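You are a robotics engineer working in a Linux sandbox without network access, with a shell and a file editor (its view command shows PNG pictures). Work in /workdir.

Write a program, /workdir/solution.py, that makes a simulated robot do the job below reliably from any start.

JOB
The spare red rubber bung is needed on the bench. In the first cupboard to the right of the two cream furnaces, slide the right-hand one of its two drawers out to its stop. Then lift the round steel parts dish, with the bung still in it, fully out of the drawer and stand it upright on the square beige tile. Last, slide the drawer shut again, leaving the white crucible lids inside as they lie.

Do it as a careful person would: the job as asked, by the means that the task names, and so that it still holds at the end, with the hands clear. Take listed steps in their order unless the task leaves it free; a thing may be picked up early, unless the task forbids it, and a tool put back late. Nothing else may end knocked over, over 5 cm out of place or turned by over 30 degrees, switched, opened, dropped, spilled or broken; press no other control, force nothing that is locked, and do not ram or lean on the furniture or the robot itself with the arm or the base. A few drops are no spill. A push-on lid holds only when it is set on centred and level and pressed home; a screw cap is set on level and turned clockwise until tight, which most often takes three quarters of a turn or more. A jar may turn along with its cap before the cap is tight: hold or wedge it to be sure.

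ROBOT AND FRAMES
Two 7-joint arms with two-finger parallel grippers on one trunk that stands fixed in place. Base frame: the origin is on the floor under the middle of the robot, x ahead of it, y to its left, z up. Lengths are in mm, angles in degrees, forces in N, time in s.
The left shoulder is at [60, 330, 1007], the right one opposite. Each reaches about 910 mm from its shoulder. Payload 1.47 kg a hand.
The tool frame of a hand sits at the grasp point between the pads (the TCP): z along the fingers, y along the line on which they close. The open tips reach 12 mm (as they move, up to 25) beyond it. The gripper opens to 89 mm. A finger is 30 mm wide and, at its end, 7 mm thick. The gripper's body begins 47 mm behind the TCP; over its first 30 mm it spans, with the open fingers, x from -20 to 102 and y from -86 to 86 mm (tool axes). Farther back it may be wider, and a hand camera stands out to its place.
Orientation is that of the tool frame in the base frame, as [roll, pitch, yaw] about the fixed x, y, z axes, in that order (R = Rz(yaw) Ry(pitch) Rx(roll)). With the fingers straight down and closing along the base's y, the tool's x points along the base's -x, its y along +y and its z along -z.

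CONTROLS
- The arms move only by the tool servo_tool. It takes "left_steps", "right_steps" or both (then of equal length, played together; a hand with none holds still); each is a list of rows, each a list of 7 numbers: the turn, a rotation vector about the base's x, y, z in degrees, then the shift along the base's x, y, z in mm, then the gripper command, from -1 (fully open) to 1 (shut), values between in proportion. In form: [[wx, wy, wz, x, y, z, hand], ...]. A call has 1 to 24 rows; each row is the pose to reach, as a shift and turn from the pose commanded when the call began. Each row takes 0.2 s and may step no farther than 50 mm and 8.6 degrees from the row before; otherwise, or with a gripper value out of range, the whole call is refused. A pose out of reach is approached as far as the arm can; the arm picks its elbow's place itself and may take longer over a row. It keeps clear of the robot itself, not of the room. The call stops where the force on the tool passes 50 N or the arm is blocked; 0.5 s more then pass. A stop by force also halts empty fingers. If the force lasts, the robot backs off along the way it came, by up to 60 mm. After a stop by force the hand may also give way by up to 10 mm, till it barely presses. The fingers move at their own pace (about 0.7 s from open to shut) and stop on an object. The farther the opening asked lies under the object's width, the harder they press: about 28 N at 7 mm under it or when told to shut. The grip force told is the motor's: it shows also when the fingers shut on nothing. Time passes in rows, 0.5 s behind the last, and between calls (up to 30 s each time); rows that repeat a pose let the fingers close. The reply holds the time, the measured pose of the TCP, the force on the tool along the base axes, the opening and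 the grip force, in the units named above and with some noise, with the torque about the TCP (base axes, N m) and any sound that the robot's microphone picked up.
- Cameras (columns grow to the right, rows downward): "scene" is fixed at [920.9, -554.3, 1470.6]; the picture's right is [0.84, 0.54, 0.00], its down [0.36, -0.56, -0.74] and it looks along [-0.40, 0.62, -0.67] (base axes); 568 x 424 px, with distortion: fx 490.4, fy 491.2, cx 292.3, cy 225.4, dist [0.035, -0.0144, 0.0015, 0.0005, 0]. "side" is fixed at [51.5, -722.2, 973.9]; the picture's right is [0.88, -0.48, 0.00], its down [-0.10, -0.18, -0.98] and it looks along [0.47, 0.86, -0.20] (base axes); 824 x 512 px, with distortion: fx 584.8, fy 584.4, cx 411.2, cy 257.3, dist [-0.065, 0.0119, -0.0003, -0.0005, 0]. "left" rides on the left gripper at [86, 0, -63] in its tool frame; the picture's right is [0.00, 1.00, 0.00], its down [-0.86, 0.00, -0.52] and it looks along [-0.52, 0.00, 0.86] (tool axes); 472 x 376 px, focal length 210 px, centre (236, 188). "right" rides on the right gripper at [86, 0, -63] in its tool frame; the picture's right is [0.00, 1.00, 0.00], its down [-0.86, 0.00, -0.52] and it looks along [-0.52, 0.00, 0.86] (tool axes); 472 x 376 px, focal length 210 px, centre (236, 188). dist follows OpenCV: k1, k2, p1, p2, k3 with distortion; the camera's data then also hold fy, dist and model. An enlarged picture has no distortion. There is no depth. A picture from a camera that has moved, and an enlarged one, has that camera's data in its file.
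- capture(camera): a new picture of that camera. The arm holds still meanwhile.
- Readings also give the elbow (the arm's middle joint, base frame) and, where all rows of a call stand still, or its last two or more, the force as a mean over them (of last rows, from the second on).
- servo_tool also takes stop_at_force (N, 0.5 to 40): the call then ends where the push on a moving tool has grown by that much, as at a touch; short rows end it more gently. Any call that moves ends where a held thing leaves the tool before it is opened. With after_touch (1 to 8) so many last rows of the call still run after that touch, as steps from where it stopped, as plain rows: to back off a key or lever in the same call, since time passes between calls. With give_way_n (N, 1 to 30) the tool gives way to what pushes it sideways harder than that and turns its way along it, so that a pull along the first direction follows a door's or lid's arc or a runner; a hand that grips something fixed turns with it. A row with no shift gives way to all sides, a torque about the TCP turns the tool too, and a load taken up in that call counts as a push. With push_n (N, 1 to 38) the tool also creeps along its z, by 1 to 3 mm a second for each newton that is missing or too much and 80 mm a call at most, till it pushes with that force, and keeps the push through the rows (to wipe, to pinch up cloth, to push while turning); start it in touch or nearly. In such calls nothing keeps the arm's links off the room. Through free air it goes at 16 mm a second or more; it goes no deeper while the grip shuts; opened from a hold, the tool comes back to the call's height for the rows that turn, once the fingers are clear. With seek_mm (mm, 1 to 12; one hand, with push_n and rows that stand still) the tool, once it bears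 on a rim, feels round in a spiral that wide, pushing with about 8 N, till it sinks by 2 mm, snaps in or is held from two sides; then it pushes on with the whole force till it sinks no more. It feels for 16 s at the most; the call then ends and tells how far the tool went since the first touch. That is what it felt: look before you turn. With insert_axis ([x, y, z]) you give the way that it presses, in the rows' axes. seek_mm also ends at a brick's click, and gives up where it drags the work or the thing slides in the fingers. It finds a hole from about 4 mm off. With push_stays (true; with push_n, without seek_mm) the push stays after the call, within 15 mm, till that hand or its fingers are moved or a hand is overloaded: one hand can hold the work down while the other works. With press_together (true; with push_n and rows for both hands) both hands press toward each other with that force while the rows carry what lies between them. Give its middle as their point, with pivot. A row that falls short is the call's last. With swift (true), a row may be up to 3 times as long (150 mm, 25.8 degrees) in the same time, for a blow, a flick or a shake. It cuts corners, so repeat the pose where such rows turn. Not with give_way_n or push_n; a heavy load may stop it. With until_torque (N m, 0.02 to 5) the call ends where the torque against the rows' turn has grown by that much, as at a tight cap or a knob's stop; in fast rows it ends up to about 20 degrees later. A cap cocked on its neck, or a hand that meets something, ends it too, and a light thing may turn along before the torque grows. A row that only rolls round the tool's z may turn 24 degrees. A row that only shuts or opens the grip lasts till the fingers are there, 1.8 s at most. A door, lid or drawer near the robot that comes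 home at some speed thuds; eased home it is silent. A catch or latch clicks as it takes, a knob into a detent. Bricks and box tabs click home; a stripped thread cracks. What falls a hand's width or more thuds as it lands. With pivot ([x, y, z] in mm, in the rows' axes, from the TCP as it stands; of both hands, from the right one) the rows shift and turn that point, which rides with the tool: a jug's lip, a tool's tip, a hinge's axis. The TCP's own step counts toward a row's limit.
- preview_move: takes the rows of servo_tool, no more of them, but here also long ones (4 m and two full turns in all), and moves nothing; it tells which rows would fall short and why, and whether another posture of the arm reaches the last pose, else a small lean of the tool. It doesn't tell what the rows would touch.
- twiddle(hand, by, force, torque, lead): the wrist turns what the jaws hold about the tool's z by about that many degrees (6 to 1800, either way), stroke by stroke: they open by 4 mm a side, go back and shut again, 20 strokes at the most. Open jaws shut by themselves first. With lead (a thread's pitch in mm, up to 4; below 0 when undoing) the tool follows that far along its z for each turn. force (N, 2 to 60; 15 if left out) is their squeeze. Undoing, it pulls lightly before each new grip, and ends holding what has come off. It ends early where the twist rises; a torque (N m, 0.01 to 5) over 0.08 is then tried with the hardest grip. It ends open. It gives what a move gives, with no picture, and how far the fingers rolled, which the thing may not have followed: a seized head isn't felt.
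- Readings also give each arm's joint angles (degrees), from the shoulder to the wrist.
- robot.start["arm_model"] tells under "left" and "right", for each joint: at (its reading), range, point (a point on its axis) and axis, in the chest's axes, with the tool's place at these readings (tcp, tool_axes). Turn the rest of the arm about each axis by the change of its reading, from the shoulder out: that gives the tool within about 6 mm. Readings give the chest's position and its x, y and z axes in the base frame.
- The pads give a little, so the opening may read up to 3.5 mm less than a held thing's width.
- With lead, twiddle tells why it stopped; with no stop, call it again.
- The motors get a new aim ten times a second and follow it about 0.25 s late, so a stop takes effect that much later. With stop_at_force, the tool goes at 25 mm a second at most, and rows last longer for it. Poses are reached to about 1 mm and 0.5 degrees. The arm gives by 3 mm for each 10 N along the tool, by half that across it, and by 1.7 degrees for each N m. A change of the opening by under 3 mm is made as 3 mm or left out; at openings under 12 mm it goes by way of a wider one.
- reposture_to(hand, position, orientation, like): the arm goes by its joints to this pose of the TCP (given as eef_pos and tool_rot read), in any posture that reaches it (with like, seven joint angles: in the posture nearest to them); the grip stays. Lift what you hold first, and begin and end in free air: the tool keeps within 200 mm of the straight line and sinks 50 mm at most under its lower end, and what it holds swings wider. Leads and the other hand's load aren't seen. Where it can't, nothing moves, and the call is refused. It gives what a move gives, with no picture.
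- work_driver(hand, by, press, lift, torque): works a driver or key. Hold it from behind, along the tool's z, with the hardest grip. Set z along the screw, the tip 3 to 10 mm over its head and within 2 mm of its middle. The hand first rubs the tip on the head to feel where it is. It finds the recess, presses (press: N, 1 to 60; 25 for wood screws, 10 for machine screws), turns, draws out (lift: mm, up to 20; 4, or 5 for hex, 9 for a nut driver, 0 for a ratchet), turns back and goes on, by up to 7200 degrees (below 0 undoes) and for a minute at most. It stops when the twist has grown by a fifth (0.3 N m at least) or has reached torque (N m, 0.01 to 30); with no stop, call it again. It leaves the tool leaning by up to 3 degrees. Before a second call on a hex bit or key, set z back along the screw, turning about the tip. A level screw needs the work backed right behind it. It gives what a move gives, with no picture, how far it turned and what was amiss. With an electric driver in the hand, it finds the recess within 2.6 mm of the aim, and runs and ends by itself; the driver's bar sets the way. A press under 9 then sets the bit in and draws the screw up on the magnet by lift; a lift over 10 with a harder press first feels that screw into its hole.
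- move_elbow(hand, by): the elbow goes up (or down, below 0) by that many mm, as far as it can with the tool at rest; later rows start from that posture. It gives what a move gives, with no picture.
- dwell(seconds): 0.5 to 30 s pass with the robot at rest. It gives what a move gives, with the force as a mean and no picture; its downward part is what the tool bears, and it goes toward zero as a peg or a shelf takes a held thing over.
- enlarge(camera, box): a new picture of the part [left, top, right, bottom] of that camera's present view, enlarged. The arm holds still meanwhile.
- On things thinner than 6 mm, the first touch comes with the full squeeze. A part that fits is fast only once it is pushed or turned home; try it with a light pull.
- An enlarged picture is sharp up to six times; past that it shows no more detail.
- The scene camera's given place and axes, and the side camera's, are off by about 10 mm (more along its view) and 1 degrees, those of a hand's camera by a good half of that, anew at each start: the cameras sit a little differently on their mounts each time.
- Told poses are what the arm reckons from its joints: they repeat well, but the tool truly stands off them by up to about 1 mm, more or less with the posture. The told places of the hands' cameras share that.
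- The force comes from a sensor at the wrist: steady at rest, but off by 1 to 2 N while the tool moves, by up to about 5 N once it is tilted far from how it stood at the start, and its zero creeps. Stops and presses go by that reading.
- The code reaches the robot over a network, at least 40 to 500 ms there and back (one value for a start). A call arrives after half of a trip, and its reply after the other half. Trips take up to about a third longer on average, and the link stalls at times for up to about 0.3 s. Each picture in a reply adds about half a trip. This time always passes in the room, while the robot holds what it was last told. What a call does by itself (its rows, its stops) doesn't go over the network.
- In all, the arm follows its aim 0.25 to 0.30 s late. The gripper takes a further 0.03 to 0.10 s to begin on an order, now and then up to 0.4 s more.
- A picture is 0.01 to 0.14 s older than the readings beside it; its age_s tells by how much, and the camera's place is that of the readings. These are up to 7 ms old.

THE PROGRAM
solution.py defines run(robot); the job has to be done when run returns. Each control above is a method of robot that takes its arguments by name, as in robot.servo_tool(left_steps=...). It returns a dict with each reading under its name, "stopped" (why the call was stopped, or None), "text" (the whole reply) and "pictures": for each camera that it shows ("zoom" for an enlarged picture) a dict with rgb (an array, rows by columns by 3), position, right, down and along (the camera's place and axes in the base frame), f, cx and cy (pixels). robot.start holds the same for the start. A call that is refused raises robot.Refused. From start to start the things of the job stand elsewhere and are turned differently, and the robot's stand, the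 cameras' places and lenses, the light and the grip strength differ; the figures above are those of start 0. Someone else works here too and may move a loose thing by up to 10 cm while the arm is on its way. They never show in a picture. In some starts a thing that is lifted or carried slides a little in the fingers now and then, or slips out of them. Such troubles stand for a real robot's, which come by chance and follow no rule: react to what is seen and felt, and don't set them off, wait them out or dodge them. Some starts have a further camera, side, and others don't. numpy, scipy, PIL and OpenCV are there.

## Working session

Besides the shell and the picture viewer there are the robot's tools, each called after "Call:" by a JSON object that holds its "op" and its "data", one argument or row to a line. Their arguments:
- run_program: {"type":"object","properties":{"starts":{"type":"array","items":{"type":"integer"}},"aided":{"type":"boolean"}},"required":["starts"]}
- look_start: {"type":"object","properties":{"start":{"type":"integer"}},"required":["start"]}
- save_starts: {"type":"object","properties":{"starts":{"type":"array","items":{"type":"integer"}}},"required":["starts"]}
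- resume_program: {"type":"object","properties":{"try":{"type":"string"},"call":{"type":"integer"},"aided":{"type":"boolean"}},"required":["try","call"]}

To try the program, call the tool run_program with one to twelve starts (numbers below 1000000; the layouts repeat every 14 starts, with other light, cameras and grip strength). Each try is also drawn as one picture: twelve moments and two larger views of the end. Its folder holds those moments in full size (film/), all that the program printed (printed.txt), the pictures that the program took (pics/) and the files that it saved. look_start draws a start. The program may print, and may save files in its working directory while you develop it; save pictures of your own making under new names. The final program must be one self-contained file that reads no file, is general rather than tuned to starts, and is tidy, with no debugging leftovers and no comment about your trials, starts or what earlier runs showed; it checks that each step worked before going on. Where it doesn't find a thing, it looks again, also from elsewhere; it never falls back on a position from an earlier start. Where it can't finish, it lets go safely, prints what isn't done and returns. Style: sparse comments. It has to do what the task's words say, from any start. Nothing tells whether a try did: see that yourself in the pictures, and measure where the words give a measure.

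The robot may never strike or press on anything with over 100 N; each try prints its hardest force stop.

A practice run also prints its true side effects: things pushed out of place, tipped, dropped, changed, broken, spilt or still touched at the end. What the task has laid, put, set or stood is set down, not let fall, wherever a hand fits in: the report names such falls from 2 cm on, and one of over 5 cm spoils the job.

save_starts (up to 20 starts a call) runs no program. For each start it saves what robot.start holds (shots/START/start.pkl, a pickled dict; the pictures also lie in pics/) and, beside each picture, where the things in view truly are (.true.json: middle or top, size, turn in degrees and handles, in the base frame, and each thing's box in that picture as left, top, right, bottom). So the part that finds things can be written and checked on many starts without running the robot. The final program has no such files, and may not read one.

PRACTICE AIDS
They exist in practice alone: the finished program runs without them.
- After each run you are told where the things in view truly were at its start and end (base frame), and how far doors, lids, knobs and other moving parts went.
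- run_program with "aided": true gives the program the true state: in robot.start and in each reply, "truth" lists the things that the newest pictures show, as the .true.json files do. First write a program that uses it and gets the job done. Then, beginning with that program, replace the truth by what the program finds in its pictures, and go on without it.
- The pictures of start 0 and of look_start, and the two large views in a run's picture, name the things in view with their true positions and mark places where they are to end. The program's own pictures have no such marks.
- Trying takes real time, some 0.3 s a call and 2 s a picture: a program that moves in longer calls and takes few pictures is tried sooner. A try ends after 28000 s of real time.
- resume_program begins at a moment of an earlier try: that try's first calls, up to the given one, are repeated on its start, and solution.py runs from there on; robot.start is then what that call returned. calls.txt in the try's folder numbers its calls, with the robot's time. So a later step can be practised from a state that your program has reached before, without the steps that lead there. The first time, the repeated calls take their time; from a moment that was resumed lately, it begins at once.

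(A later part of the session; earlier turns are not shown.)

Call:
{"op": "run_program", "data": {
  "starts": [600100,610101,620102,630103,640104,650105,660106,670107,680108,690109,700110,710111]
}}

```text
start 600100: the program ran to its end; ended at 160 s after 71 calls; force stops 0; side effects: none; picture: runs/027_start600100/film.png
truly, at the start (base frame, mm): right furnace right drawer middle [785.0, 169.0, 576.0], slid to 0.0 (shut 0.0, open 360.0); cooling tile middle [919.0, 337.0, 794.0], turned 40.0 degrees; spare thermocouple middle [616.0, 622.0, 792.0], turned 35.0 degrees; right furnace latch middle [236.0, 545.0, 1066.0], turned to -0.0 degrees (shut 0.0, open 120.0)
truly, at the end (base frame, mm): right furnace right drawer middle [785.0, 169.0, 576.0], slid to 0.0 (shut 0.0, open 360.0); steel weighing dish middle [923.0, 339.0, 817.0], turned 142.0 degrees; cooling tile middle [919.0, 337.0, 794.0], turned 40.0 degrees; right furnace latch middle [236.0, 545.0, 1066.0], turned to -0.0 degrees (shut 0.0, open 120.0); spare thermocouple middle [616.0, 622.0, 792.0], turned 35.0 degrees; right furnace door middle [133.0, 710.0, 1073.0], turned to 0.0 degrees (shut 0.0, open 110.0)
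truly, parts that move: right furnace right drawer slides from 0 (shut) to 360 (open) mm: 0 at the start, 0 to 360 on the way, 0 at the end; right furnace latch turns from 0 (shut) to 120 (open) degrees: -0 at the start, -0 to -0 on the way, -0 at the end; right furnace cupboard right door turns from 0 (shut) to 105 (open) degrees: 0 at the start, 0 to 0 on the way, 0 at the end; right furnace left drawer slides from 0 (shut) to 360 (open) mm: 0 at the start, 0 to 0 on the way, 0 at the end; right furnace door turns from 0 (shut) to 110 (open) degrees: 0 at the start, 0 to 0 on the way, 0 at the end
The dish stands on the tile with the bung in it, and the drawer is shut.

start 610101: the program ran to its end; ended at 147 s after 73 calls; force stops 0; side effects: none; picture: runs/027_start610101/film.png
truly, at the start (base frame, mm): right furnace right drawer middle [785.0, 169.0, 576.0], slid to 0.0 (shut 0.0, open 360.0); cooling tile middle [775.0, 334.0, 794.0], turned 58.0 degrees; right furnace latch middle [236.0, 545.0, 1066.0], turned to -0.0 degrees (shut 0.0, open 120.0)
truly, at the end (base frame, mm): right furnace right drawer middle [785.0, 169.0, 576.0], slid to 0.0 (shut 0.0, open 360.0); steel weighing dish middle [778.0, 335.0, 817.0], turned 121.0 degrees; cooling tile middle [775.0, 334.0, 794.0], turned 58.0 degrees; right furnace latch middle [236.0, 545.0, 1066.0], turned to -0.0 degrees (shut 0.0, open 120.0); spare thermocouple middle [616.0, 622.0, 792.0], turned 35.0 degrees; right furnace door middle [133.0, 710.0, 1073.0], turned to 0.0 degrees (shut 0.0, open 110.0)
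truly, parts that move: right furnace right drawer slides from 0 (shut) to 360 (open) mm: 0 at the start, 0 to 360 on the way, 0 at the end; right furnace latch turns from 0 (shut) to 120 (open) degrees: -0 at the start, -0 to -0 on the way, -0 at the end; right furnace cupboard right door turns from 0 (shut) to 105 (open) degrees: 0 at the start, 0 to 0 on the way, 0 at the end; right furnace left drawer slides from 0 (shut) to 360 (open) mm: 0 at the start, 0 to 0 on the way, 0 at the end; right furnace door turns from 0 (shut) to 110 (open) degrees: 0 at the start, 0 to 0 on the way, 0 at the end
The dish stands on the tile with the bung in it, and the drawer is shut.

start 620102: the program ran to its end; ended at 145 s after 70 calls; force stops 0; side effects: none; picture: runs/027_start620102/film.png
truly, at the start (base frame, mm): right furnace right drawer middle [785.0, 169.0, 576.0], slid to 0.0 (shut 0.0, open 360.0); cooling tile middle [810.0, 414.0, 794.0], turned 13.0 degrees; right furnace latch middle [236.0, 545.0, 1066.0], turned to -0.0 degrees (shut 0.0, open 120.0)
truly, at the end (base frame, mm): right furnace right drawer middle [785.0, 169.0, 576.0], slid to 0.0 (shut 0.0, open 360.0); steel weighing dish middle [814.0, 420.0, 817.0], turned 122.0 degrees; cooling tile middle [810.0, 414.0, 794.0], turned 13.0 degrees; right furnace latch middle [236.0, 545.0, 1066.0], turned to -0.0 degrees (shut 0.0, open 120.0); spare thermocouple middle [616.0, 622.0, 792.0], turned 35.0 degrees; right furnace door middle [133.0, 710.0, 1073.0], turned to 0.0 degrees (shut 0.0, open 110.0)
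truly, parts that move: right furnace right drawer slides from 0 (shut) to 360 (open) mm: 0 at the start, 0 to 360 on the way, 0 at the end; right furnace latch turns from 0 (shut) to 120 (open) degrees: -0 at the start, -0 to -0 on the way, -0 at the end; right furnace cupboard right door turns from 0 (shut) to 105 (open) degrees: 0 at the start, 0 to 0 on the way, 0 at the end; right furnace left drawer slides from 0 (shut) to 360 (open) mm: 0 at the start, 0 to 0 on the way, 0 at the end; right furnace door turns from 0 (shut) to 110 (open) degrees: 0 at the start, 0 to 0 on the way, 0 at the end
The dish stands on the tile with the bung in it, and the drawer is shut.

start 630103: the program ran to its end; ended at 149 s after 71 calls; force stops 0; side effects: none; picture: runs/027_start630103/film.png
truly, at the start (base frame, mm): right furnace right drawer middle [825.0, 64.0, 576.0], slid to 0.0 (shut 0.0, open 360.0); cooling tile middle [743.0, 56.0, 794.0], turned 162.0 degrees
truly, at the end (base frame, mm): right furnace right drawer middle [825.0, 64.0, 576.0], slid to 0.0 (shut 0.0, open 360.0); steel weighing dish middle [747.0, 58.0, 817.0], turned 68.0 degrees; cooling tile middle [743.0, 56.0, 794.0], turned 162.0 degrees
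truly, parts that move: right furnace right drawer slides from 0 (shut) to 360 (open) mm: 0 at the start, 0 to 360 on the way, 0 at the end; right furnace cupboard right door turns from 0 (shut) to 105 (open) degrees: 0 at the start, 0 to 0 on the way, 0 at the end; right furnace left drawer slides from 0 (shut) to 360 (open) mm: 0 at the start, 0 to 0 on the way, 0 at the end
The dish stands on the tile with the bung in it, and the drawer is shut.

start 640104: the program ran to its end; ended at 144 s after 71 calls; force stops 0; side effects: none; picture: runs/027_start640104/film.png
truly, at the start (base frame, mm): right furnace right drawer middle [715.0, 240.0, 576.0], slid to 0.0 (shut 0.0, open 360.0); cooling tile middle [701.0, 450.0, 794.0], turned -170.0 degrees; spare thermocouple middle [545.0, 693.0, 792.0], turned 35.0 degrees; right furnace latch middle [165.0, 615.0, 1066.0], turned to -0.0 degrees (shut 0.0, open 120.0)
truly, at the end (base frame, mm): right furnace right drawer middle [715.0, 240.0, 576.0], slid to -0.0 (shut 0.0, open 360.0); steel weighing dish middle [702.0, 451.0, 817.0], turned 129.0 degrees; cooling tile middle [701.0, 450.0, 794.0], turned -170.0 degrees; right furnace latch middle [165.0, 615.0, 1066.0], turned to -0.0 degrees (shut 0.0, open 120.0); spare thermocouple middle [545.0, 693.0, 792.0], turned 35.0 degrees; right furnace door middle [63.0, 780.0, 1073.0], turned to 0.0 degrees (shut 0.0, open 110.0); rubber bung middle [703.0, 450.0, 817.0], turned 129.0 degrees
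truly, parts that move: right furnace right drawer slides from 0 (shut) to 360 (open) mm: 0 at the start, 0 to 360 on the way, -0 at the end; right furnace latch turns from 0 (shut) to 120 (open) degrees: -0 at the start, -0 to -0 on the way, -0 at the end; right furnace cupboard right door turns from 0 (shut) to 105 (open) degrees: 0 at the start, 0 to 0 on the way, 0 at the end; right furnace left drawer slides from 0 (shut) to 360 (open) mm: 0 at the start, 0 to 0 on the way, 0 at the end; right furnace door turns from 0 (shut) to 110 (open) degrees: 0 at the start, 0 to 0 on the way, 0 at the end
The dish stands on the tile with the bung in it, and the drawer is shut.

start 650105: the program ran to its end; ended at 175 s after 72 calls; force stops 0; side effects: none; picture: runs/027_start650105/film.png
truly, at the start (base frame, mm): right furnace right drawer middle [785.0, 169.0, 576.0], slid to 0.0 (shut 0.0, open 360.0); cooling tile middle [937.0, 295.0, 794.0], turned 14.0 degrees
truly, at the end (base frame, mm): right furnace right drawer middle [785.0, 169.0, 576.0], slid to 0.0 (shut 0.0, open 360.0); steel weighing dish middle [938.0, 293.0, 817.0], turned 128.0 degrees; cooling tile middle [937.0, 295.0, 794.0], turned 14.0 degrees; right furnace latch middle [236.0, 545.0, 1066.0], turned to -0.0 degrees (shut 0.0, open 120.0); spare thermocouple middle [616.0, 622.0, 792.0], turned 35.0 degrees; right furnace door middle [133.0, 710.0, 1073.0], turned to 0.0 degrees (shut 0.0, open 110.0)
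truly, parts that move: right furnace right drawer slides from 0 (shut) to 360 (open) mm: 0 at the start, 0 to 360 on the way, 0 at the end; right furnace cupboard right door turns from 0 (shut) to 105 (open) degrees: 0 at the start, 0 to 0 on the way, 0 at the end; right furnace left drawer slides from 0 (shut) to 360 (open) mm: 0 at the start, 0 to 0 on the way, 0 at the end; right furnace latch turns from 0 (shut) to 120 (open) degrees: -0 at the start, -0 to -0 on the way, -0 at the end; right furnace door turns from 0 (shut) to 110 (open) degrees: 0 at the start, 0 to 0 on the way, 0 at the end
The dish stands on the tile with the bung in it, and the drawer is shut.

start 660106: the program ran to its end; ended at 156 s after 73 calls; force stops 0; side effects: none; picture: runs/027_start660106/film.png
truly, at the start (base frame, mm): right furnace right drawer middle [629.0, -608.0, 576.0], slid to 0.0 (shut 0.0, open 360.0); cooling tile middle [685.0, -544.0, 794.0], turned -63.0 degrees
truly, at the end (base frame, mm): right furnace right drawer middle [629.0, -608.0, 576.0], slid to -0.0 (shut 0.0, open 360.0); steel weighing dish middle [684.0, -548.0, 817.0], turned 165.0 degrees; cooling tile middle [685.0, -544.0, 794.0], turned -63.0 degrees
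truly, parts that move: right furnace right drawer slides from 0 (shut) to 360 (open) mm: 0 at the start, 0 to 360 on the way, -0 at the end; right furnace cupboard right door turns from 0 (shut) to 105 (open) degrees: 0 at the start, 0 to 0 on the way, 0 at the end; right furnace left drawer slides from 0 (shut) to 360 (open) mm: 0 at the start, 0 to 0 on the way, 0 at the end
The dish stands on the tile with the bung in it, and the drawer is shut.

start 670107: the program ran to its end; ended at 147 s after 69 calls; force stops 0; side effects: none; picture: runs/027_start670107/film.png
truly, at the start (base frame, mm): right furnace right drawer middle [825.0, 14.0, 576.0], slid to 0.0 (shut 0.0, open 360.0); cooling tile middle [890.0, 148.0, 794.0], turned -25.0 degrees
truly, at the end (base frame, mm): right furnace right drawer middle [825.0, 14.0, 576.0], slid to 0.0 (shut 0.0, open 360.0); steel weighing dish middle [891.0, 149.0, 817.0], turned 105.0 degrees; cooling tile middle [890.0, 148.0, 794.0], turned -25.0 degrees
truly, parts that move: right furnace right drawer slides from 0 (shut) to 360 (open) mm: 0 at the start, 0 to 360 on the way, 0 at the end; right furnace cupboard right door turns from 0 (shut) to 105 (open) degrees: 0 at the start, 0 to 0 on the way, 0 at the end; right furnace left drawer slides from 0 (shut) to 360 (open) mm: 0 at the start, 0 to 0 on the way, 0 at the end
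The dish stands on the tile with the bung in it, and the drawer is shut.

start 680108: the program ran to its end; ended at 149 s after 71 calls; force stops 0; side effects: none; picture: runs/027_start680108/film.png
truly, at the start (base frame, mm): right furnace right drawer middle [785.0, 169.0, 576.0], slid to 0.0 (shut 0.0, open 360.0); cooling tile middle [866.0, 369.0, 794.0], turned 114.0 degrees; right furnace latch middle [236.0, 545.0, 1066.0], turned to -0.0 degrees (shut 0.0, open 120.0)
truly, at the end (base frame, mm): right furnace right drawer middle [785.0, 169.0, 576.0], slid to -0.0 (shut 0.0, open 360.0); steel weighing dish middle [869.0, 370.0, 817.0], turned 123.0 degrees; cooling tile middle [866.0, 369.0, 794.0], turned 114.0 degrees; right furnace latch middle [236.0, 545.0, 1066.0], turned to -0.0 degrees (shut 0.0, open 120.0); spare thermocouple middle [616.0, 622.0, 792.0], turned 35.0 degrees; right furnace door middle [133.0, 710.0, 1073.0], turned to 0.0 degrees (shut 0.0, open 110.0)
truly, parts that move: right furnace right drawer slides from 0 (shut) to 360 (open) mm: 0 at the start, 0 to 360 on the way, -0 at the end; right furnace latch turns from 0 (shut) to 120 (open) degrees: -0 at the start, -0 to -0 on the way, -0 at the end; right furnace cupboard right door turns from 0 (shut) to 105 (open) degrees: 0 at the start, 0 to 0 on the way, 0 at the end; right furnace left drawer slides from 0 (shut) to 360 (open) mm: 0 at the start, 0 to 0 on the way, 0 at the end; right furnace door turns from 0 (shut) to 110 (open) degrees: 0 at the start, 0 to 0 on the way, 0 at the end
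The dish stands on the tile with the bung in it, and the drawer is shut.

start 690109: the program ran to its end; ended at 165 s after 70 calls; force stops 0; side effects: none; picture: runs/027_start690109/film.png
truly, at the start (base frame, mm): right furnace right drawer middle [785.0, 169.0, 576.0], slid to 0.0 (shut 0.0, open 360.0); cooling tile middle [885.0, 369.0, 794.0], turned 72.0 degrees; right furnace latch middle [236.0, 545.0, 1066.0], turned to -0.0 degrees (shut 0.0, open 120.0)
truly, at the end (base frame, mm): right furnace right drawer middle [785.0, 169.0, 576.0], slid to 0.0 (shut 0.0, open 360.0); steel weighing dish middle [886.0, 377.0, 817.0], turned 123.0 degrees; cooling tile middle [885.0, 369.0, 794.0], turned 72.0 degrees; right furnace latch middle [236.0, 545.0, 1066.0], turned to -0.0 degrees (shut 0.0, open 120.0); spare thermocouple middle [616.0, 622.0, 792.0], turned 35.0 degrees; right furnace door middle [133.0, 710.0, 1073.0], turned to 0.0 degrees (shut 0.0, open 110.0)
truly, parts that move: right furnace right drawer slides from 0 (shut) to 360 (open) mm: 0 at the start, 0 to 360 on the way, 0 at the end; right furnace latch turns from 0 (shut) to 120 (open) degrees: -0 at the start, -0 to -0 on the way, -0 at the end; right furnace cupboard right door turns from 0 (shut) to 105 (open) degrees: 0 at the start, 0 to 0 on the way, 0 at the end; right furnace left drawer slides from 0 (shut) to 360 (open) mm: 0 at the start, 0 to 0 on the way, 0 at the end; right furnace door turns from 0 (shut) to 110 (open) degrees: 0 at the start, 0 to 0 on the way, 0 at the end
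The dish stands on the tile with the bung in it, and the drawer is shut.

start 700110: the program ran to its end; ended at 172 s after 70 calls; force stops 0; side effects: none; picture: runs/027_start700110/film.png
truly, at the start (base frame, mm): right furnace right drawer middle [775.0, 64.0, 576.0], slid to 0.0 (shut 0.0, open 360.0); cooling tile middle [739.0, 183.0, 794.0], turned -67.0 degrees
truly, at the end (base frame, mm): right furnace right drawer middle [775.0, 64.0, 576.0], slid to 0.0 (shut 0.0, open 360.0); steel weighing dish middle [742.0, 185.0, 817.0], turned 73.0 degrees; cooling tile middle [739.0, 183.0, 794.0], turned -67.0 degrees
truly, parts that move: right furnace right drawer slides from 0 (shut) to 360 (open) mm: 0 at the start, 0 to 360 on the way, 0 at the end; right furnace cupboard right door turns from 0 (shut) to 105 (open) degrees: 0 at the start, 0 to 0 on the way, 0 at the end; right furnace left drawer slides from 0 (shut) to 360 (open) mm: 0 at the start, 0 to 0 on the way, 0 at the end
The dish stands on the tile with the bung in it, and the drawer is shut.

start 710111: the program ran to its end; ended at 174 s after 72 calls; force stops 0; side effects: none; picture: runs/027_start710111/film.png
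truly, at the start (base frame, mm): right furnace right drawer middle [609.0, 629.0, 576.0], slid to 0.0 (shut 0.0, open 360.0); cooling tile middle [614.0, 768.0, 794.0], turned -111.0 degrees
truly, at the end (base frame, mm): right furnace right drawer middle [609.0, 629.0, 576.0], slid to 0.0 (shut 0.0, open 360.0); steel weighing dish middle [614.0, 767.0, 817.0], turned -125.0 degrees; cooling tile middle [614.0, 768.0, 794.0], turned -111.0 degrees; right furnace latch middle [59.0, 1004.0, 1066.0], turned to -0.0 degrees (shut 0.0, open 120.0)
truly, parts that move: right furnace right drawer slides from 0 (shut) to 360 (open) mm: 0 at the start, 0 to 360 on the way, 0 at the end; right furnace cupboard right door turns from 0 (shut) to 105 (open) degrees: 0 at the start, 0 to 0 on the way, 0 at the end; right furnace left drawer slides from 0 (shut) to 360 (open) mm: 0 at the start, 0 to 0 on the way, 0 at the end; right furnace latch turns from 0 (shut) to 120 (open) degrees: -0 at the start, -0 to -0 on the way, -0 at the end
The dish stands on the tile with the bung in it, and the drawer is shut.
```

```bash
cd /workdir && cmp /tmp/sol_before.py solution.py && cmp runs/027_start710111/solution.py solution.py && echo "final build in place"; ls runs/027_start710111/pics runs/027_start710111/film; cat runs/027_start710111/pics/$(ls runs/027_start710111/pics | grep json | tail -1) | head -c 700
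```

```text
final build in place
runs/027_start710111/film:
00_0s.png
01_17s.png
02_29s.png
03_50s.png
04_62s.png
05_75s.png
06_86s.png
07_100s.png
08_113s.png
09_139s.png
10_157s.png
11_174s.png

runs/027_start710111/pics:
000_left.json
000_left.png
000_right.json
000_right.png
000_scene.json
000_scene.png
000_side.json
000_side.png
004_left.json
004_left.png
006_left.json
006_left.png
012_left.json
012_left.png
041_left.json
041_left.png
047_left.json
047_left.png
056_left.json
056_left.png
065_left.json
065_left.png
080_left.json
080_left.png
093_left.json
093_left.png
{"position": [558.3, 339.3, 644.9], "right": [-0.4986, -0.4991, -0.7087], "down": [-0.7053, -0.2418, 0.6665], "along": [-0.504, 0.8321, -0.2314], "f": 209.9, "cx": 236.0, "cy": 188.0, "age_s": 0.042}
```

```bash
cd /workdir && sed -n 330,760p solution.py
```

```text
    for view in views:
        light = brightness(view, 1.2)
        light = np.minimum(light, np.percentile(light, 60))
        for k, facing in enumerate(facings):
            points = (offsets[:, None, None] * heading(facing) + along[:, None] * heading(facing + 90))
            seen = sample(view, light, points + SLAB_Z * UP)
            before = ndimage.minimum_filter1d(np.nan_to_num(seen, nan=0), 3, 0, origin=1)
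            behind = ndimage.maximum_filter1d(np.nan_to_num(seen, nan=9), 8, 0, origin=-4)
            score[k, 1:-1] += np.clip(before[:-2] - behind[2:], 0, 0.5).sum(1)
    k, j = np.unravel_index(score.argmax(), score.shape)
    if score[k, j] < 5:
        return None
    return Frame((offsets[j] - EDGE_N) * heading(facings[k]), facings[k])


def purple_mask(view):
    colours = log_colours(view)
    purple = colours[..., 2] - colours[..., 1]
    light = colours.mean(-1)
    return purple - np.median(purple[light > np.median(light)]) > 0.24


def handle_curve():
    """Points on the centre line of a handle, in its own bench frame."""
    angle = np.radians(np.arange(0, 91, 10))
    bend = [BEND, BAR_HALF - BEND] + BEND * np.column_stack([-np.cos(angle), np.sin(angle)])
    half = np.vstack([np.linspace([0, 1.5], [0, BAR_HALF - BEND - 3], 14), bend,
                      np.linspace([BEND + 3, BAR_HALF], [FRONT_N - 4, BAR_HALF], 5)])
    return np.column_stack([np.vstack([half, half * [1, -1]]), np.full(2 * len(half), BAR_Z)])


def fit_handle(view, blob, guess, facing):
    """How far the blob's outline differs from a handle's (mm), and the middle of that handle."""
    curve, sight = handle_curve(), rays(view, outline(blob))

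    def misfit(x):
        d = Frame(x, facing).at(*curve.T) - view["position"]
        return np.sqrt(np.maximum((d * d).sum(1) - (sight @ d.T) ** 2, 0)).min(1) - BAR_RADIUS

    fit = least_squares(misfit, guess[:2], loss="soft_l1", f_scale=1.0)
    return np.percentile(np.abs(fit.fun), 70), level(fit.x, BAR_Z)


def find_handles(view, bench):
    """The middles of the drawer handles that show whole."""
    found = []
    for blob in blobs(purple_mask(view), 60):
        points = bench.local(on_level(view, pixels_of(blob), BAR_Z))
        lo, hi = points.min(0), points.max(0)
        if 130 < hi[1] - lo[1] < 280 and hi[0] - lo[0] < 120 and -TRAVEL - 60 < lo[0] < 40:
            guesses = bench.at(lo[0] + BAR_RADIUS, (lo[1] + hi[1]) / 2 + np.array([-40, 0, 40]), 0)
            fits = [fit_handle(view, blob, guess, bench.facing) for guess in guesses]
            misfit, middle = min(fits, key=lambda fit: fit[0])
            covered = sample(view, blob * 1.0, Frame(middle, bench.facing).at(*handle_curve().T)) > 0.5
            if misfit < 3 and covered.mean() > 0.8:
                found.append(middle)
    return found


def find_drawer(view, bench, furnace_t):
    """The bench frame at the right-hand drawer of the first cupboard right of the furnaces."""
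    handles = [h for h in find_handles(view, bench) if abs(bench.local(h)[0]) < 45]
    for left, right in itertools.permutations(handles, 2):
        from_furnace = furnace_t - bench.local((left + right) / 2)[1]
        if abs((left - right) @ bench.t - PAIR_SPACING) < 40 and 0 < from_furnace < 2 * PAIR_SPACING:
            return Frame(right, azimuth(2 * unit(left - right) + bench.t) - 90)
    return None


def finger_edges(width):
    """Points along the outline of both fingertips as the hand's camera sees it (tool frame)."""
    tip = fingertip(width)
    corners = np.array([[15, 7, -16], [15, 7, 0], [15, 2, 0], [14, 0, -0.5], [-14, 0, -0.5], [-14, 0, -30]])
    pieces = [np.linspace(corners[k], corners[k + 1], 14)[1:-1] for k in (0, 1, 3, 4)]
    right = np.array(pieces) + [0, width / 2, tip]
    return np.concatenate([right, right[:, ::-1] * [1, -1, 1]])


def find_lens_shift(view, width):
    """How far a hand's camera sits off its told place (tool frame), by the fingertips; and a score."""
    light = brightness(view)
    own = dict(view, position=LENS, right=LENS_AXES[0], down=LENS_AXES[1], along=LENS_AXES[2])
    edges = finger_edges(width)
    run = np.gradient(project(own, edges), axis=1)
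    outward = (run[..., ::-1] * [-1, 1] / np.linalg.norm(run, axis=-1, keepdims=True)).reshape(-1, 2)
    toward = unit(edges[[1, 5]].mean((0, 1)) - LENS)
    axes = np.array([LENS_AXES[0], np.cross(toward, LENS_AXES[0]), toward])
    best = np.zeros(3)
    for across, along, reach in (((14, 1), (30, 3), 1.8), ((1.5, 0.15), (5, 0.4), 1.0)):
        shifts = best + grid(across, across, along) @ axes
        uv = project(own, edges.reshape(-1, 3) - shifts[:, None])
        outer, inner = (ndimage.map_coordinates(light, (uv + k * outward).T[::-1], order=1)
                        for k in (reach, -reach))
        score = np.tanh((outer - inner) / 0.8).mean(0)
        best = shifts[score.argmax()]
    return best, score.max()


def find_bung(view, surface):
    """The points that the bung may rest on; surface gives the height under a point."""
    colours = log_colours(view, 1.0)
    hue = colours[..., 0] - colours[..., 1]
    hue -= np.median(hue)
    red = np.where(hue > 0.35, hue * np.exp(colours[..., 0]), 0)
    peak = ndimage.minimum_filter(red, 4).max()
    if peak <= 15:
        return []
    feet = [level(on_level(view, pixels_of(lit), z + DISH_FLOOR + BUNG_HEIGHT).mean(0), z)
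            for lit in blobs(red > 0.7 * peak, 25)[:1]
            for z in (TILE_Z, BENCH_Z, FLOOR_Z) if z < view["position"][2] - 80]
    return [foot for foot in feet if surface(foot) == foot[2]]


def draw_bung(view, middle, rot):
    """The outline of a bung with these axes, and that of the end which faces the camera."""
    ring, axis = np.array([heading(a) for a in range(0, 360, 15)]) @ rot.T, rot[:, 2]
    ends = [project(view, middle + k * BUNG_HEIGHT / 2 * axis + radius * ring).round().astype(np.int32)
            for k, radius in ((-1, BUNG_FOOT), (1, BUNG_CROWN))]
    lines = [cv2.convexHull(np.vstack(ends)), ends[int(axis @ (view["position"] - middle) > 0)]]
    return cv2.polylines(np.zeros(view["rgb"].shape[:2], np.float32), lines, True, 1.0)


def fit_bung(view, near):
    """The middle of the bung in an enlarged view and its axis from foot to crown, or None."""
    edges = cv2.Canny((log_colours(view, 2.0) * 45).astype(np.uint8), 8, 16)
    closeness = np.exp(-ndimage.distance_transform_edt(edges == 0) ** 2 / 12).astype(np.float32)
    margin = len(edges) // 6
    best = None, CLEAR_BUNG
    for tilt, bearing in [(0, 0), (180, 0), *itertools.product((52, 72, 90 + BUNG_SLOPE), range(0, 360, 4))]:
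        rot = turn(UP, bearing) @ turn(heading(90), tilt)
        drawn = draw_bung(view, near, rot)[margin:-margin, margin:-margin]
        _, score, _, corner = cv2.minMaxLoc(cv2.matchTemplate(closeness, drawn / drawn.sum(), cv2.TM_CCORR))
        if score > best[1]:
            best = (on_level(view, project(view, near) + corner - margin, near[2]), rot[:, 2]), score
    return best[0]


def fit_rim(view, near, reach):
    """The foot of the upright dish within reach of a point, by its bright rim, or None."""
    light = brightness(view, 0.6)
    spokes = np.array([heading(a) for a in range(0, 360, 6)])
    centre = near + (DISH_HEIGHT - 1) * UP
    step = max(1.0, reach / 75)
    for span in ((reach, step), (step, 0.2)):
        centres = centre + np.pad(grid(span, span), ((0, 0), (0, 1)))
        inner, rim, outer = (sample(view, light, centres[:, None] + (DISH_RADIUS + d) * spokes)
                             for d in (-5, -1.7, 1.8))
        ridge = 0.7 * np.tanh((rim - inner) / 0.2) + 0.3 * np.tanh((rim - outer) / 0.2)
        score = np.nan_to_num(ridge).mean(1)
        centre = centres[score.argmax()]
    return level(centre, near[2]) if score.max() > CLEAR_RIM else None


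def find_dish(view, surface, reach):
    """The feet of the upright dish and of the bung within reach of it, or None."""
    for bung in find_bung(view, surface):
        dish = fit_rim(view, bung, reach)
        if dish is not None:
            return dish, bung
    return None


def find_tile(view, bench, near, reach, least):
    """The frame of the tile within reach of a point, by the straight edges of a pale square."""
    step = 2.0
    half = int(TILE_SIDE / 2 / step)
    span = np.arange(-reach - TILE_SIDE, reach + TILE_SIDE, step)
    light = brightness(view)
    best = None, least
    for yaw in np.arange(0, 90, 2.0):
        frame = Frame(near, yaw)
        points = frame.at(span[:, None], span, TILE_Z)
        plan = sample(view, light, points)
        plan[bench.local(points)[..., 0] < EDGE_N + 5] = np.nan
        score = 0
        for axis in (0, 1):
            rise = np.roll(plan, -2, axis) - np.roll(plan, 2, axis)
            skew = np.abs(np.roll(plan, -2, 1 - axis) - np.roll(plan, 2, 1 - axis))
            for sign in (1, -1):
                edge = np.tanh(np.fmax(sign * rise - 2 * skew - 0.05, 0) / 0.3)
                side = ndimage.uniform_filter1d(edge, 2 * half, 1 - axis)
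                score = score + np.roll(side, sign * half, axis) / 4
        score[np.hypot(span[:, None], span) > reach] = 0
        peak = np.unravel_index(score.argmax(), score.shape)
        if score[peak] > best[1]:
            best = Frame(points[peak], yaw), score[peak]
    return best[0]


def find_furnace(view, bench):
    """The t of the furnaces' right side: a long pale wall over the dark gap between its feet."""
    t = bench.local(view["position"])[1] + np.arange(0, 1200, 5.0)
    seen = sample(view, brightness(view), bench.at(np.arange(230, 480, 10.0)[:, None], t, FURNACE_Z))
    profile = np.median(seen, 0)
    step = np.nan_to_num([profile[k + 2:k + 40].min() - profile[k - 8:k - 1].max()
                          for k in range(8, len(t) - 40)])
    return t[8 + step.argmax()] if step.max() > 0.23 else None


# ---------------------------------------------------------------- moving

class Arms:
    """The robot's controls, with moves rehearsed on the arm model first."""

    def __init__(self, robot):
        self.robot, self.state = robot, robot.start
        self.chains = {h: Chain(robot.start, h) for h in HANDS}
        self.opening = {h: FULL_OPENING for h in HANDS}
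        self.lens = {h: (np.zeros(3), 0.0) for h in HANDS}
        self.room = None
        self.out = 0.0

    def reading(self, hand, name):
        return np.array(self.state[f"{hand}_{name}"], float)

    def pose(self, hand):
        rot = Rotation.from_euler("xyz", self.reading(hand, "tool_rot"), degrees=True)
        return self.reading(hand, "eef_pos"), rot.as_matrix()

    def width(self, hand):
        return float(self.reading(hand, "width"))

    def send(self, hand, motions, **options):
        grip = 1 - 2 * self.opening[hand] / FULL_OPENING
        rows = [[*map(float, m), grip] for m in motions]
        self.state = self.robot.servo_tool(**{f"{hand}_steps": rows}, **options)
        return not self.state["stopped"]

    def set_opening(self, hand, opening):
        self.opening[hand] = float(opening)
        self.send(hand, [np.zeros(6)])
        return self.width(hand)

    def shift(self, hand, offset, pace, twist=np.zeros(3), **options):
        """Moves from the commanded pose, pace mm a row at most; False if it was stopped."""
        size = max(np.linalg.norm(offset) / pace, np.linalg.norm(twist) / min(8.0, pace / 4))
        rows = max(1, int(np.ceil(size)))
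        if "stop_at_force" in options:  # a second call would take the touch for its zero
            rows = min(rows, 24)
        stride = np.r_[twist, offset] / rows
        calls = -(-rows // 24)
        for part in np.array_split(np.arange(rows), calls):
            if not self.send(hand, np.outer(np.arange(1, len(part) + 1), stride), **options):
                return False
        return True

    def move(self, hand, pose, pace=35, **options):
        """Goes straight to a pose; False if it was stopped or fell short."""
        for tolerance in (1.0, 2.5):
            position, rot = self.pose(hand)
            offset = pose[0] - position
            twist = Rotation.from_matrix(pose[1] @ rot.T).as_rotvec(degrees=True)
            if np.linalg.norm(offset) < tolerance and np.linalg.norm(twist) < tolerance / 2:
                return True
            if not self.shift(hand, offset, pace, twist, **options):
                return False
        return np.linalg.norm(pose[0] - self.pose(hand)[0]) < 5

    def follow(self, hand, poses, pace=35):
        for pose in poses:
            if not self.move(hand, pose, pace):
                raise Failure(f"the {hand} arm was held up on its way")

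    def transits(self, hand, pose, heights):
        """Ways to get above a pose: up while the tool spins, then across."""
        position, rot = self.pose(hand)
        for z, spin in itertools.product(heights, (0, 100, -100)):
            yield [(level(position, max(position[2], z)), rot @ turn(UP, spin)),
                   (level(pose[0], max(pose[0][2], z)), pose[1])]

    def set_out(self, hand, route):
        """Follows the transit that a route begins with; the fingers adjust once the hand is up."""
        self.follow(hand, route.poses[:1])
        self.opening[hand] = route.opening
        self.follow(hand, route.poses[1:2])

    def ranked(self, hand, routes, outs=None):
        """The routes that can be followed from the present posture, the best first."""
        if not routes:
            return []
        idle = other_hand(hand)
        centres, radii = self.chains[idle].balls(self.reading(idle, "joint angles")[None], FULL_OPENING)
        outs = outs or [self.out] * (len(routes[0].poses) + 1)
        cost = rehearse(self.chains[hand], self.reading(hand, "joint angles"), routes,
                        self.room, (centres[0], radii), outs)
        return [routes[i] for i in np.argsort(cost) if np.isfinite(cost[i])]

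    def picture(self, hand):
        """A picture from a hand's camera, whose place is corrected once the fingertips show well."""
        self.state = {**self.state, **self.robot.capture(camera=hand)}
        view = dict(self.state["pictures"][hand])
        shift, clearness = self.lens[hand]
        if clearness < CLEAR_FINGERS + 0.1 and self.opening[hand] > 15:
            found = find_lens_shift(view, self.width(hand))
            if found[1] > max(clearness, CLEAR_FINGERS):
                self.lens[hand] = shift, clearness = found
        view["position"] = view["position"] + self.pose(hand)[1] @ shift
        return view

    def enlarged(self, hand, view, point, radius):
        """The part of the present view round a point, enlarged; None if it isn't wholly in view."""
        half = radius * view["f"] / ((point - view["position"]) @ view["along"])
        box = np.round(project(view, point) + [[-half], [half]]).astype(int)
        if box.min() < 0 or (box[1] > view["rgb"].shape[1::-1]).any():
            return None
        zoom = self.robot.enlarge(camera=hand, box=box.ravel().tolist())["pictures"]["zoom"]
        return dict(zoom, position=view["position"])

    def view_from(self, hand, stands):
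        """A picture from the best of these (cost, pose), or None if none can be reached."""
        routes = [Route(way, cost) for cost, pose in stands for way in self.transits(hand, pose, [800])]
        for route in self.ranked(hand, routes)[:1]:
            self.set_out(hand, route)
            return self.picture(hand)
        return None


# ---------------------------------------------------------------- the job

DOWNWARD_LOOKS = [  # cost, how far the TCP stands short of the point, tilt
    (0, 25, 0), (3, -20, -25), (6, -90, -45), (10, -160, -45), (14, 150, 15), (40, 260, 30)]


def finger_reach(lean):
    """How far the lowest corner of a shut finger lies under the TCP when it leans edgeways."""
    lean = np.radians(abs(lean))
    return fingertip(0) * np.cos(lean) + 15 * np.sin(lean)


def leanings(*angles):
    """(angle, rotation) for no lean, and for these leans to every side."""
    return [(0, np.eye(3))] + [(a, turn(heading(b), a)) for a in angles for b in range(0, 360, 45)]


class Pinch:
    """A hold on the dish's wall at a bearing; leaning along the rim lengthens the arm's reach."""

    def __init__(self, bearing, lean, side):
        self.bearing, self.lean = bearing, lean
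        self.opening = 20 + abs(lean) / 12
        outward, slope = heading(bearing), np.radians(DISH_SLOPE)
        down = -UP * np.cos(slope) - outward * np.sin(slope)
        normal = outward * np.cos(slope) - UP * np.sin(slope)
        along_rim = np.cross(normal, down) * np.sign(lean) * min(6.0, abs(lean) / 5)
        rim = outward * (DISH_RADIUS - 3.5 - abs(lean) / 45) + UP * DISH_HEIGHT
        self.rot = turn(normal, lean) @ tool_axes(down, normal * side)
        self.offset = rim + down * (23 - finger_reach(lean)) - along_rim
        self.backing = -34 * down

    def pose(self, foot, spin=0.0, backed=False):
        """The tool's pose when the dish, turned by spin, has its foot there."""
        spun = turn(UP, spin)
        return foot + spun @ (self.offset + self.backing * backed), spun @ self.rot


class Job(Arms):
    def __init__(self, robot):
        super().__init__(robot)
        self.hand = "left"
        self.tile = None
        self.anchored = False
        self.carrying = False
        self.fallen = self.toppled = False
        self.shove = 0
        self.failed_bearings = []

    @property
    def bench(self):
        return self.room.bench

    def approach(self, make_routes, target):
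        """Follows the best route up to its third pose; in the rest of it the drawer goes to target.

        Where there is none, it is tried from a fresh posture and then with the other hand.
        """
        for remedy in (None, None, self.reset_posture, self.change_hands):
            if remedy:
                remedy()
            hand, routes = self.hand, list(make_routes())
            outs = [self.out] * 5 + [target] * 3
            for route in self.ranked(hand, routes, outs)[:1]:
                self.set_out(hand, route)
                if self.ranked(hand, [Route(route.poses[2:], opening=route.opening)], outs[2:]):
                    self.follow(hand, route.poses[2:3])
                    return route
        raise Failure("neither arm has a clear way")

    def reset_posture(self):
        self.park(self.hand)
        self.state = self.robot.move_elbow(hand=self.hand, by=300)

    def change_hands(self):
        self.hand = other_hand(self.hand)
        self.reset_posture()

    def park(self, hand):
        """Takes a hand out of the way of the drawer, the tile and the other arm."""
        shoulder, outward = self.chains[hand].shoulder, 1 if hand == "left" else -1
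        work = [self.bench.at(n, t, 0) for n in (-TRAVEL, -180, 0) for t in (-200, 0, 200)]
        work.append(self.chains[other_hand(hand)].shoulder)
        routes = []
        for angle, spin in itertools.product(range(0, 91, 15), (0, 60, 120)):
            place = level(shoulder + 330 * heading(outward * angle), 1060)
            crowding = max(0, 480 - min(apart(place, w) for w in work)) / 10
            pose = place, gaze(outward * (angle + spin))
            routes += [Route(way, crowding) for way in self.transits(hand, pose, (900, 1060))]
        for route in self.ranked(hand, routes)[:1]:
            self.set_out(hand, route)

    # -- looking round

    def glances(self):
        """Pictures of both hands, at first as they stand, then turned on the spot."""
        yield [self.robot.start["pictures"][hand] for hand in HANDS]
        for _ in range(3):
            for hand in HANDS:
                unwinding = -np.sign(self.reading(hand, "joint angles")[6]) * (1 if hand == "left" else -1)
                self.shift(hand, 20 * UP, 35, 35 * unwinding * UP)
            yield [self.picture(hand) for hand in HANDS]

    def views_of_bench(self, t, looks):
        """Pictures from in front of the bench, for each (hand, sideways, swing, tilt) in turn."""
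        bench = self.bench
        for hand, sideways, swing, tilt in looks:
            rot = gaze(bench.facing + swing, tilt)
            view = self.view_from(hand, [
                (abs(n + 200) / 20 + abs(dt) / 25, (bench.at(n, t + sideways + dt, z), rot))
                for n, dt, z in itertools.product((-120, -200, -280), (-200, -100, 0, 100), (1040, 1100))])
            if view:
                yield view
```

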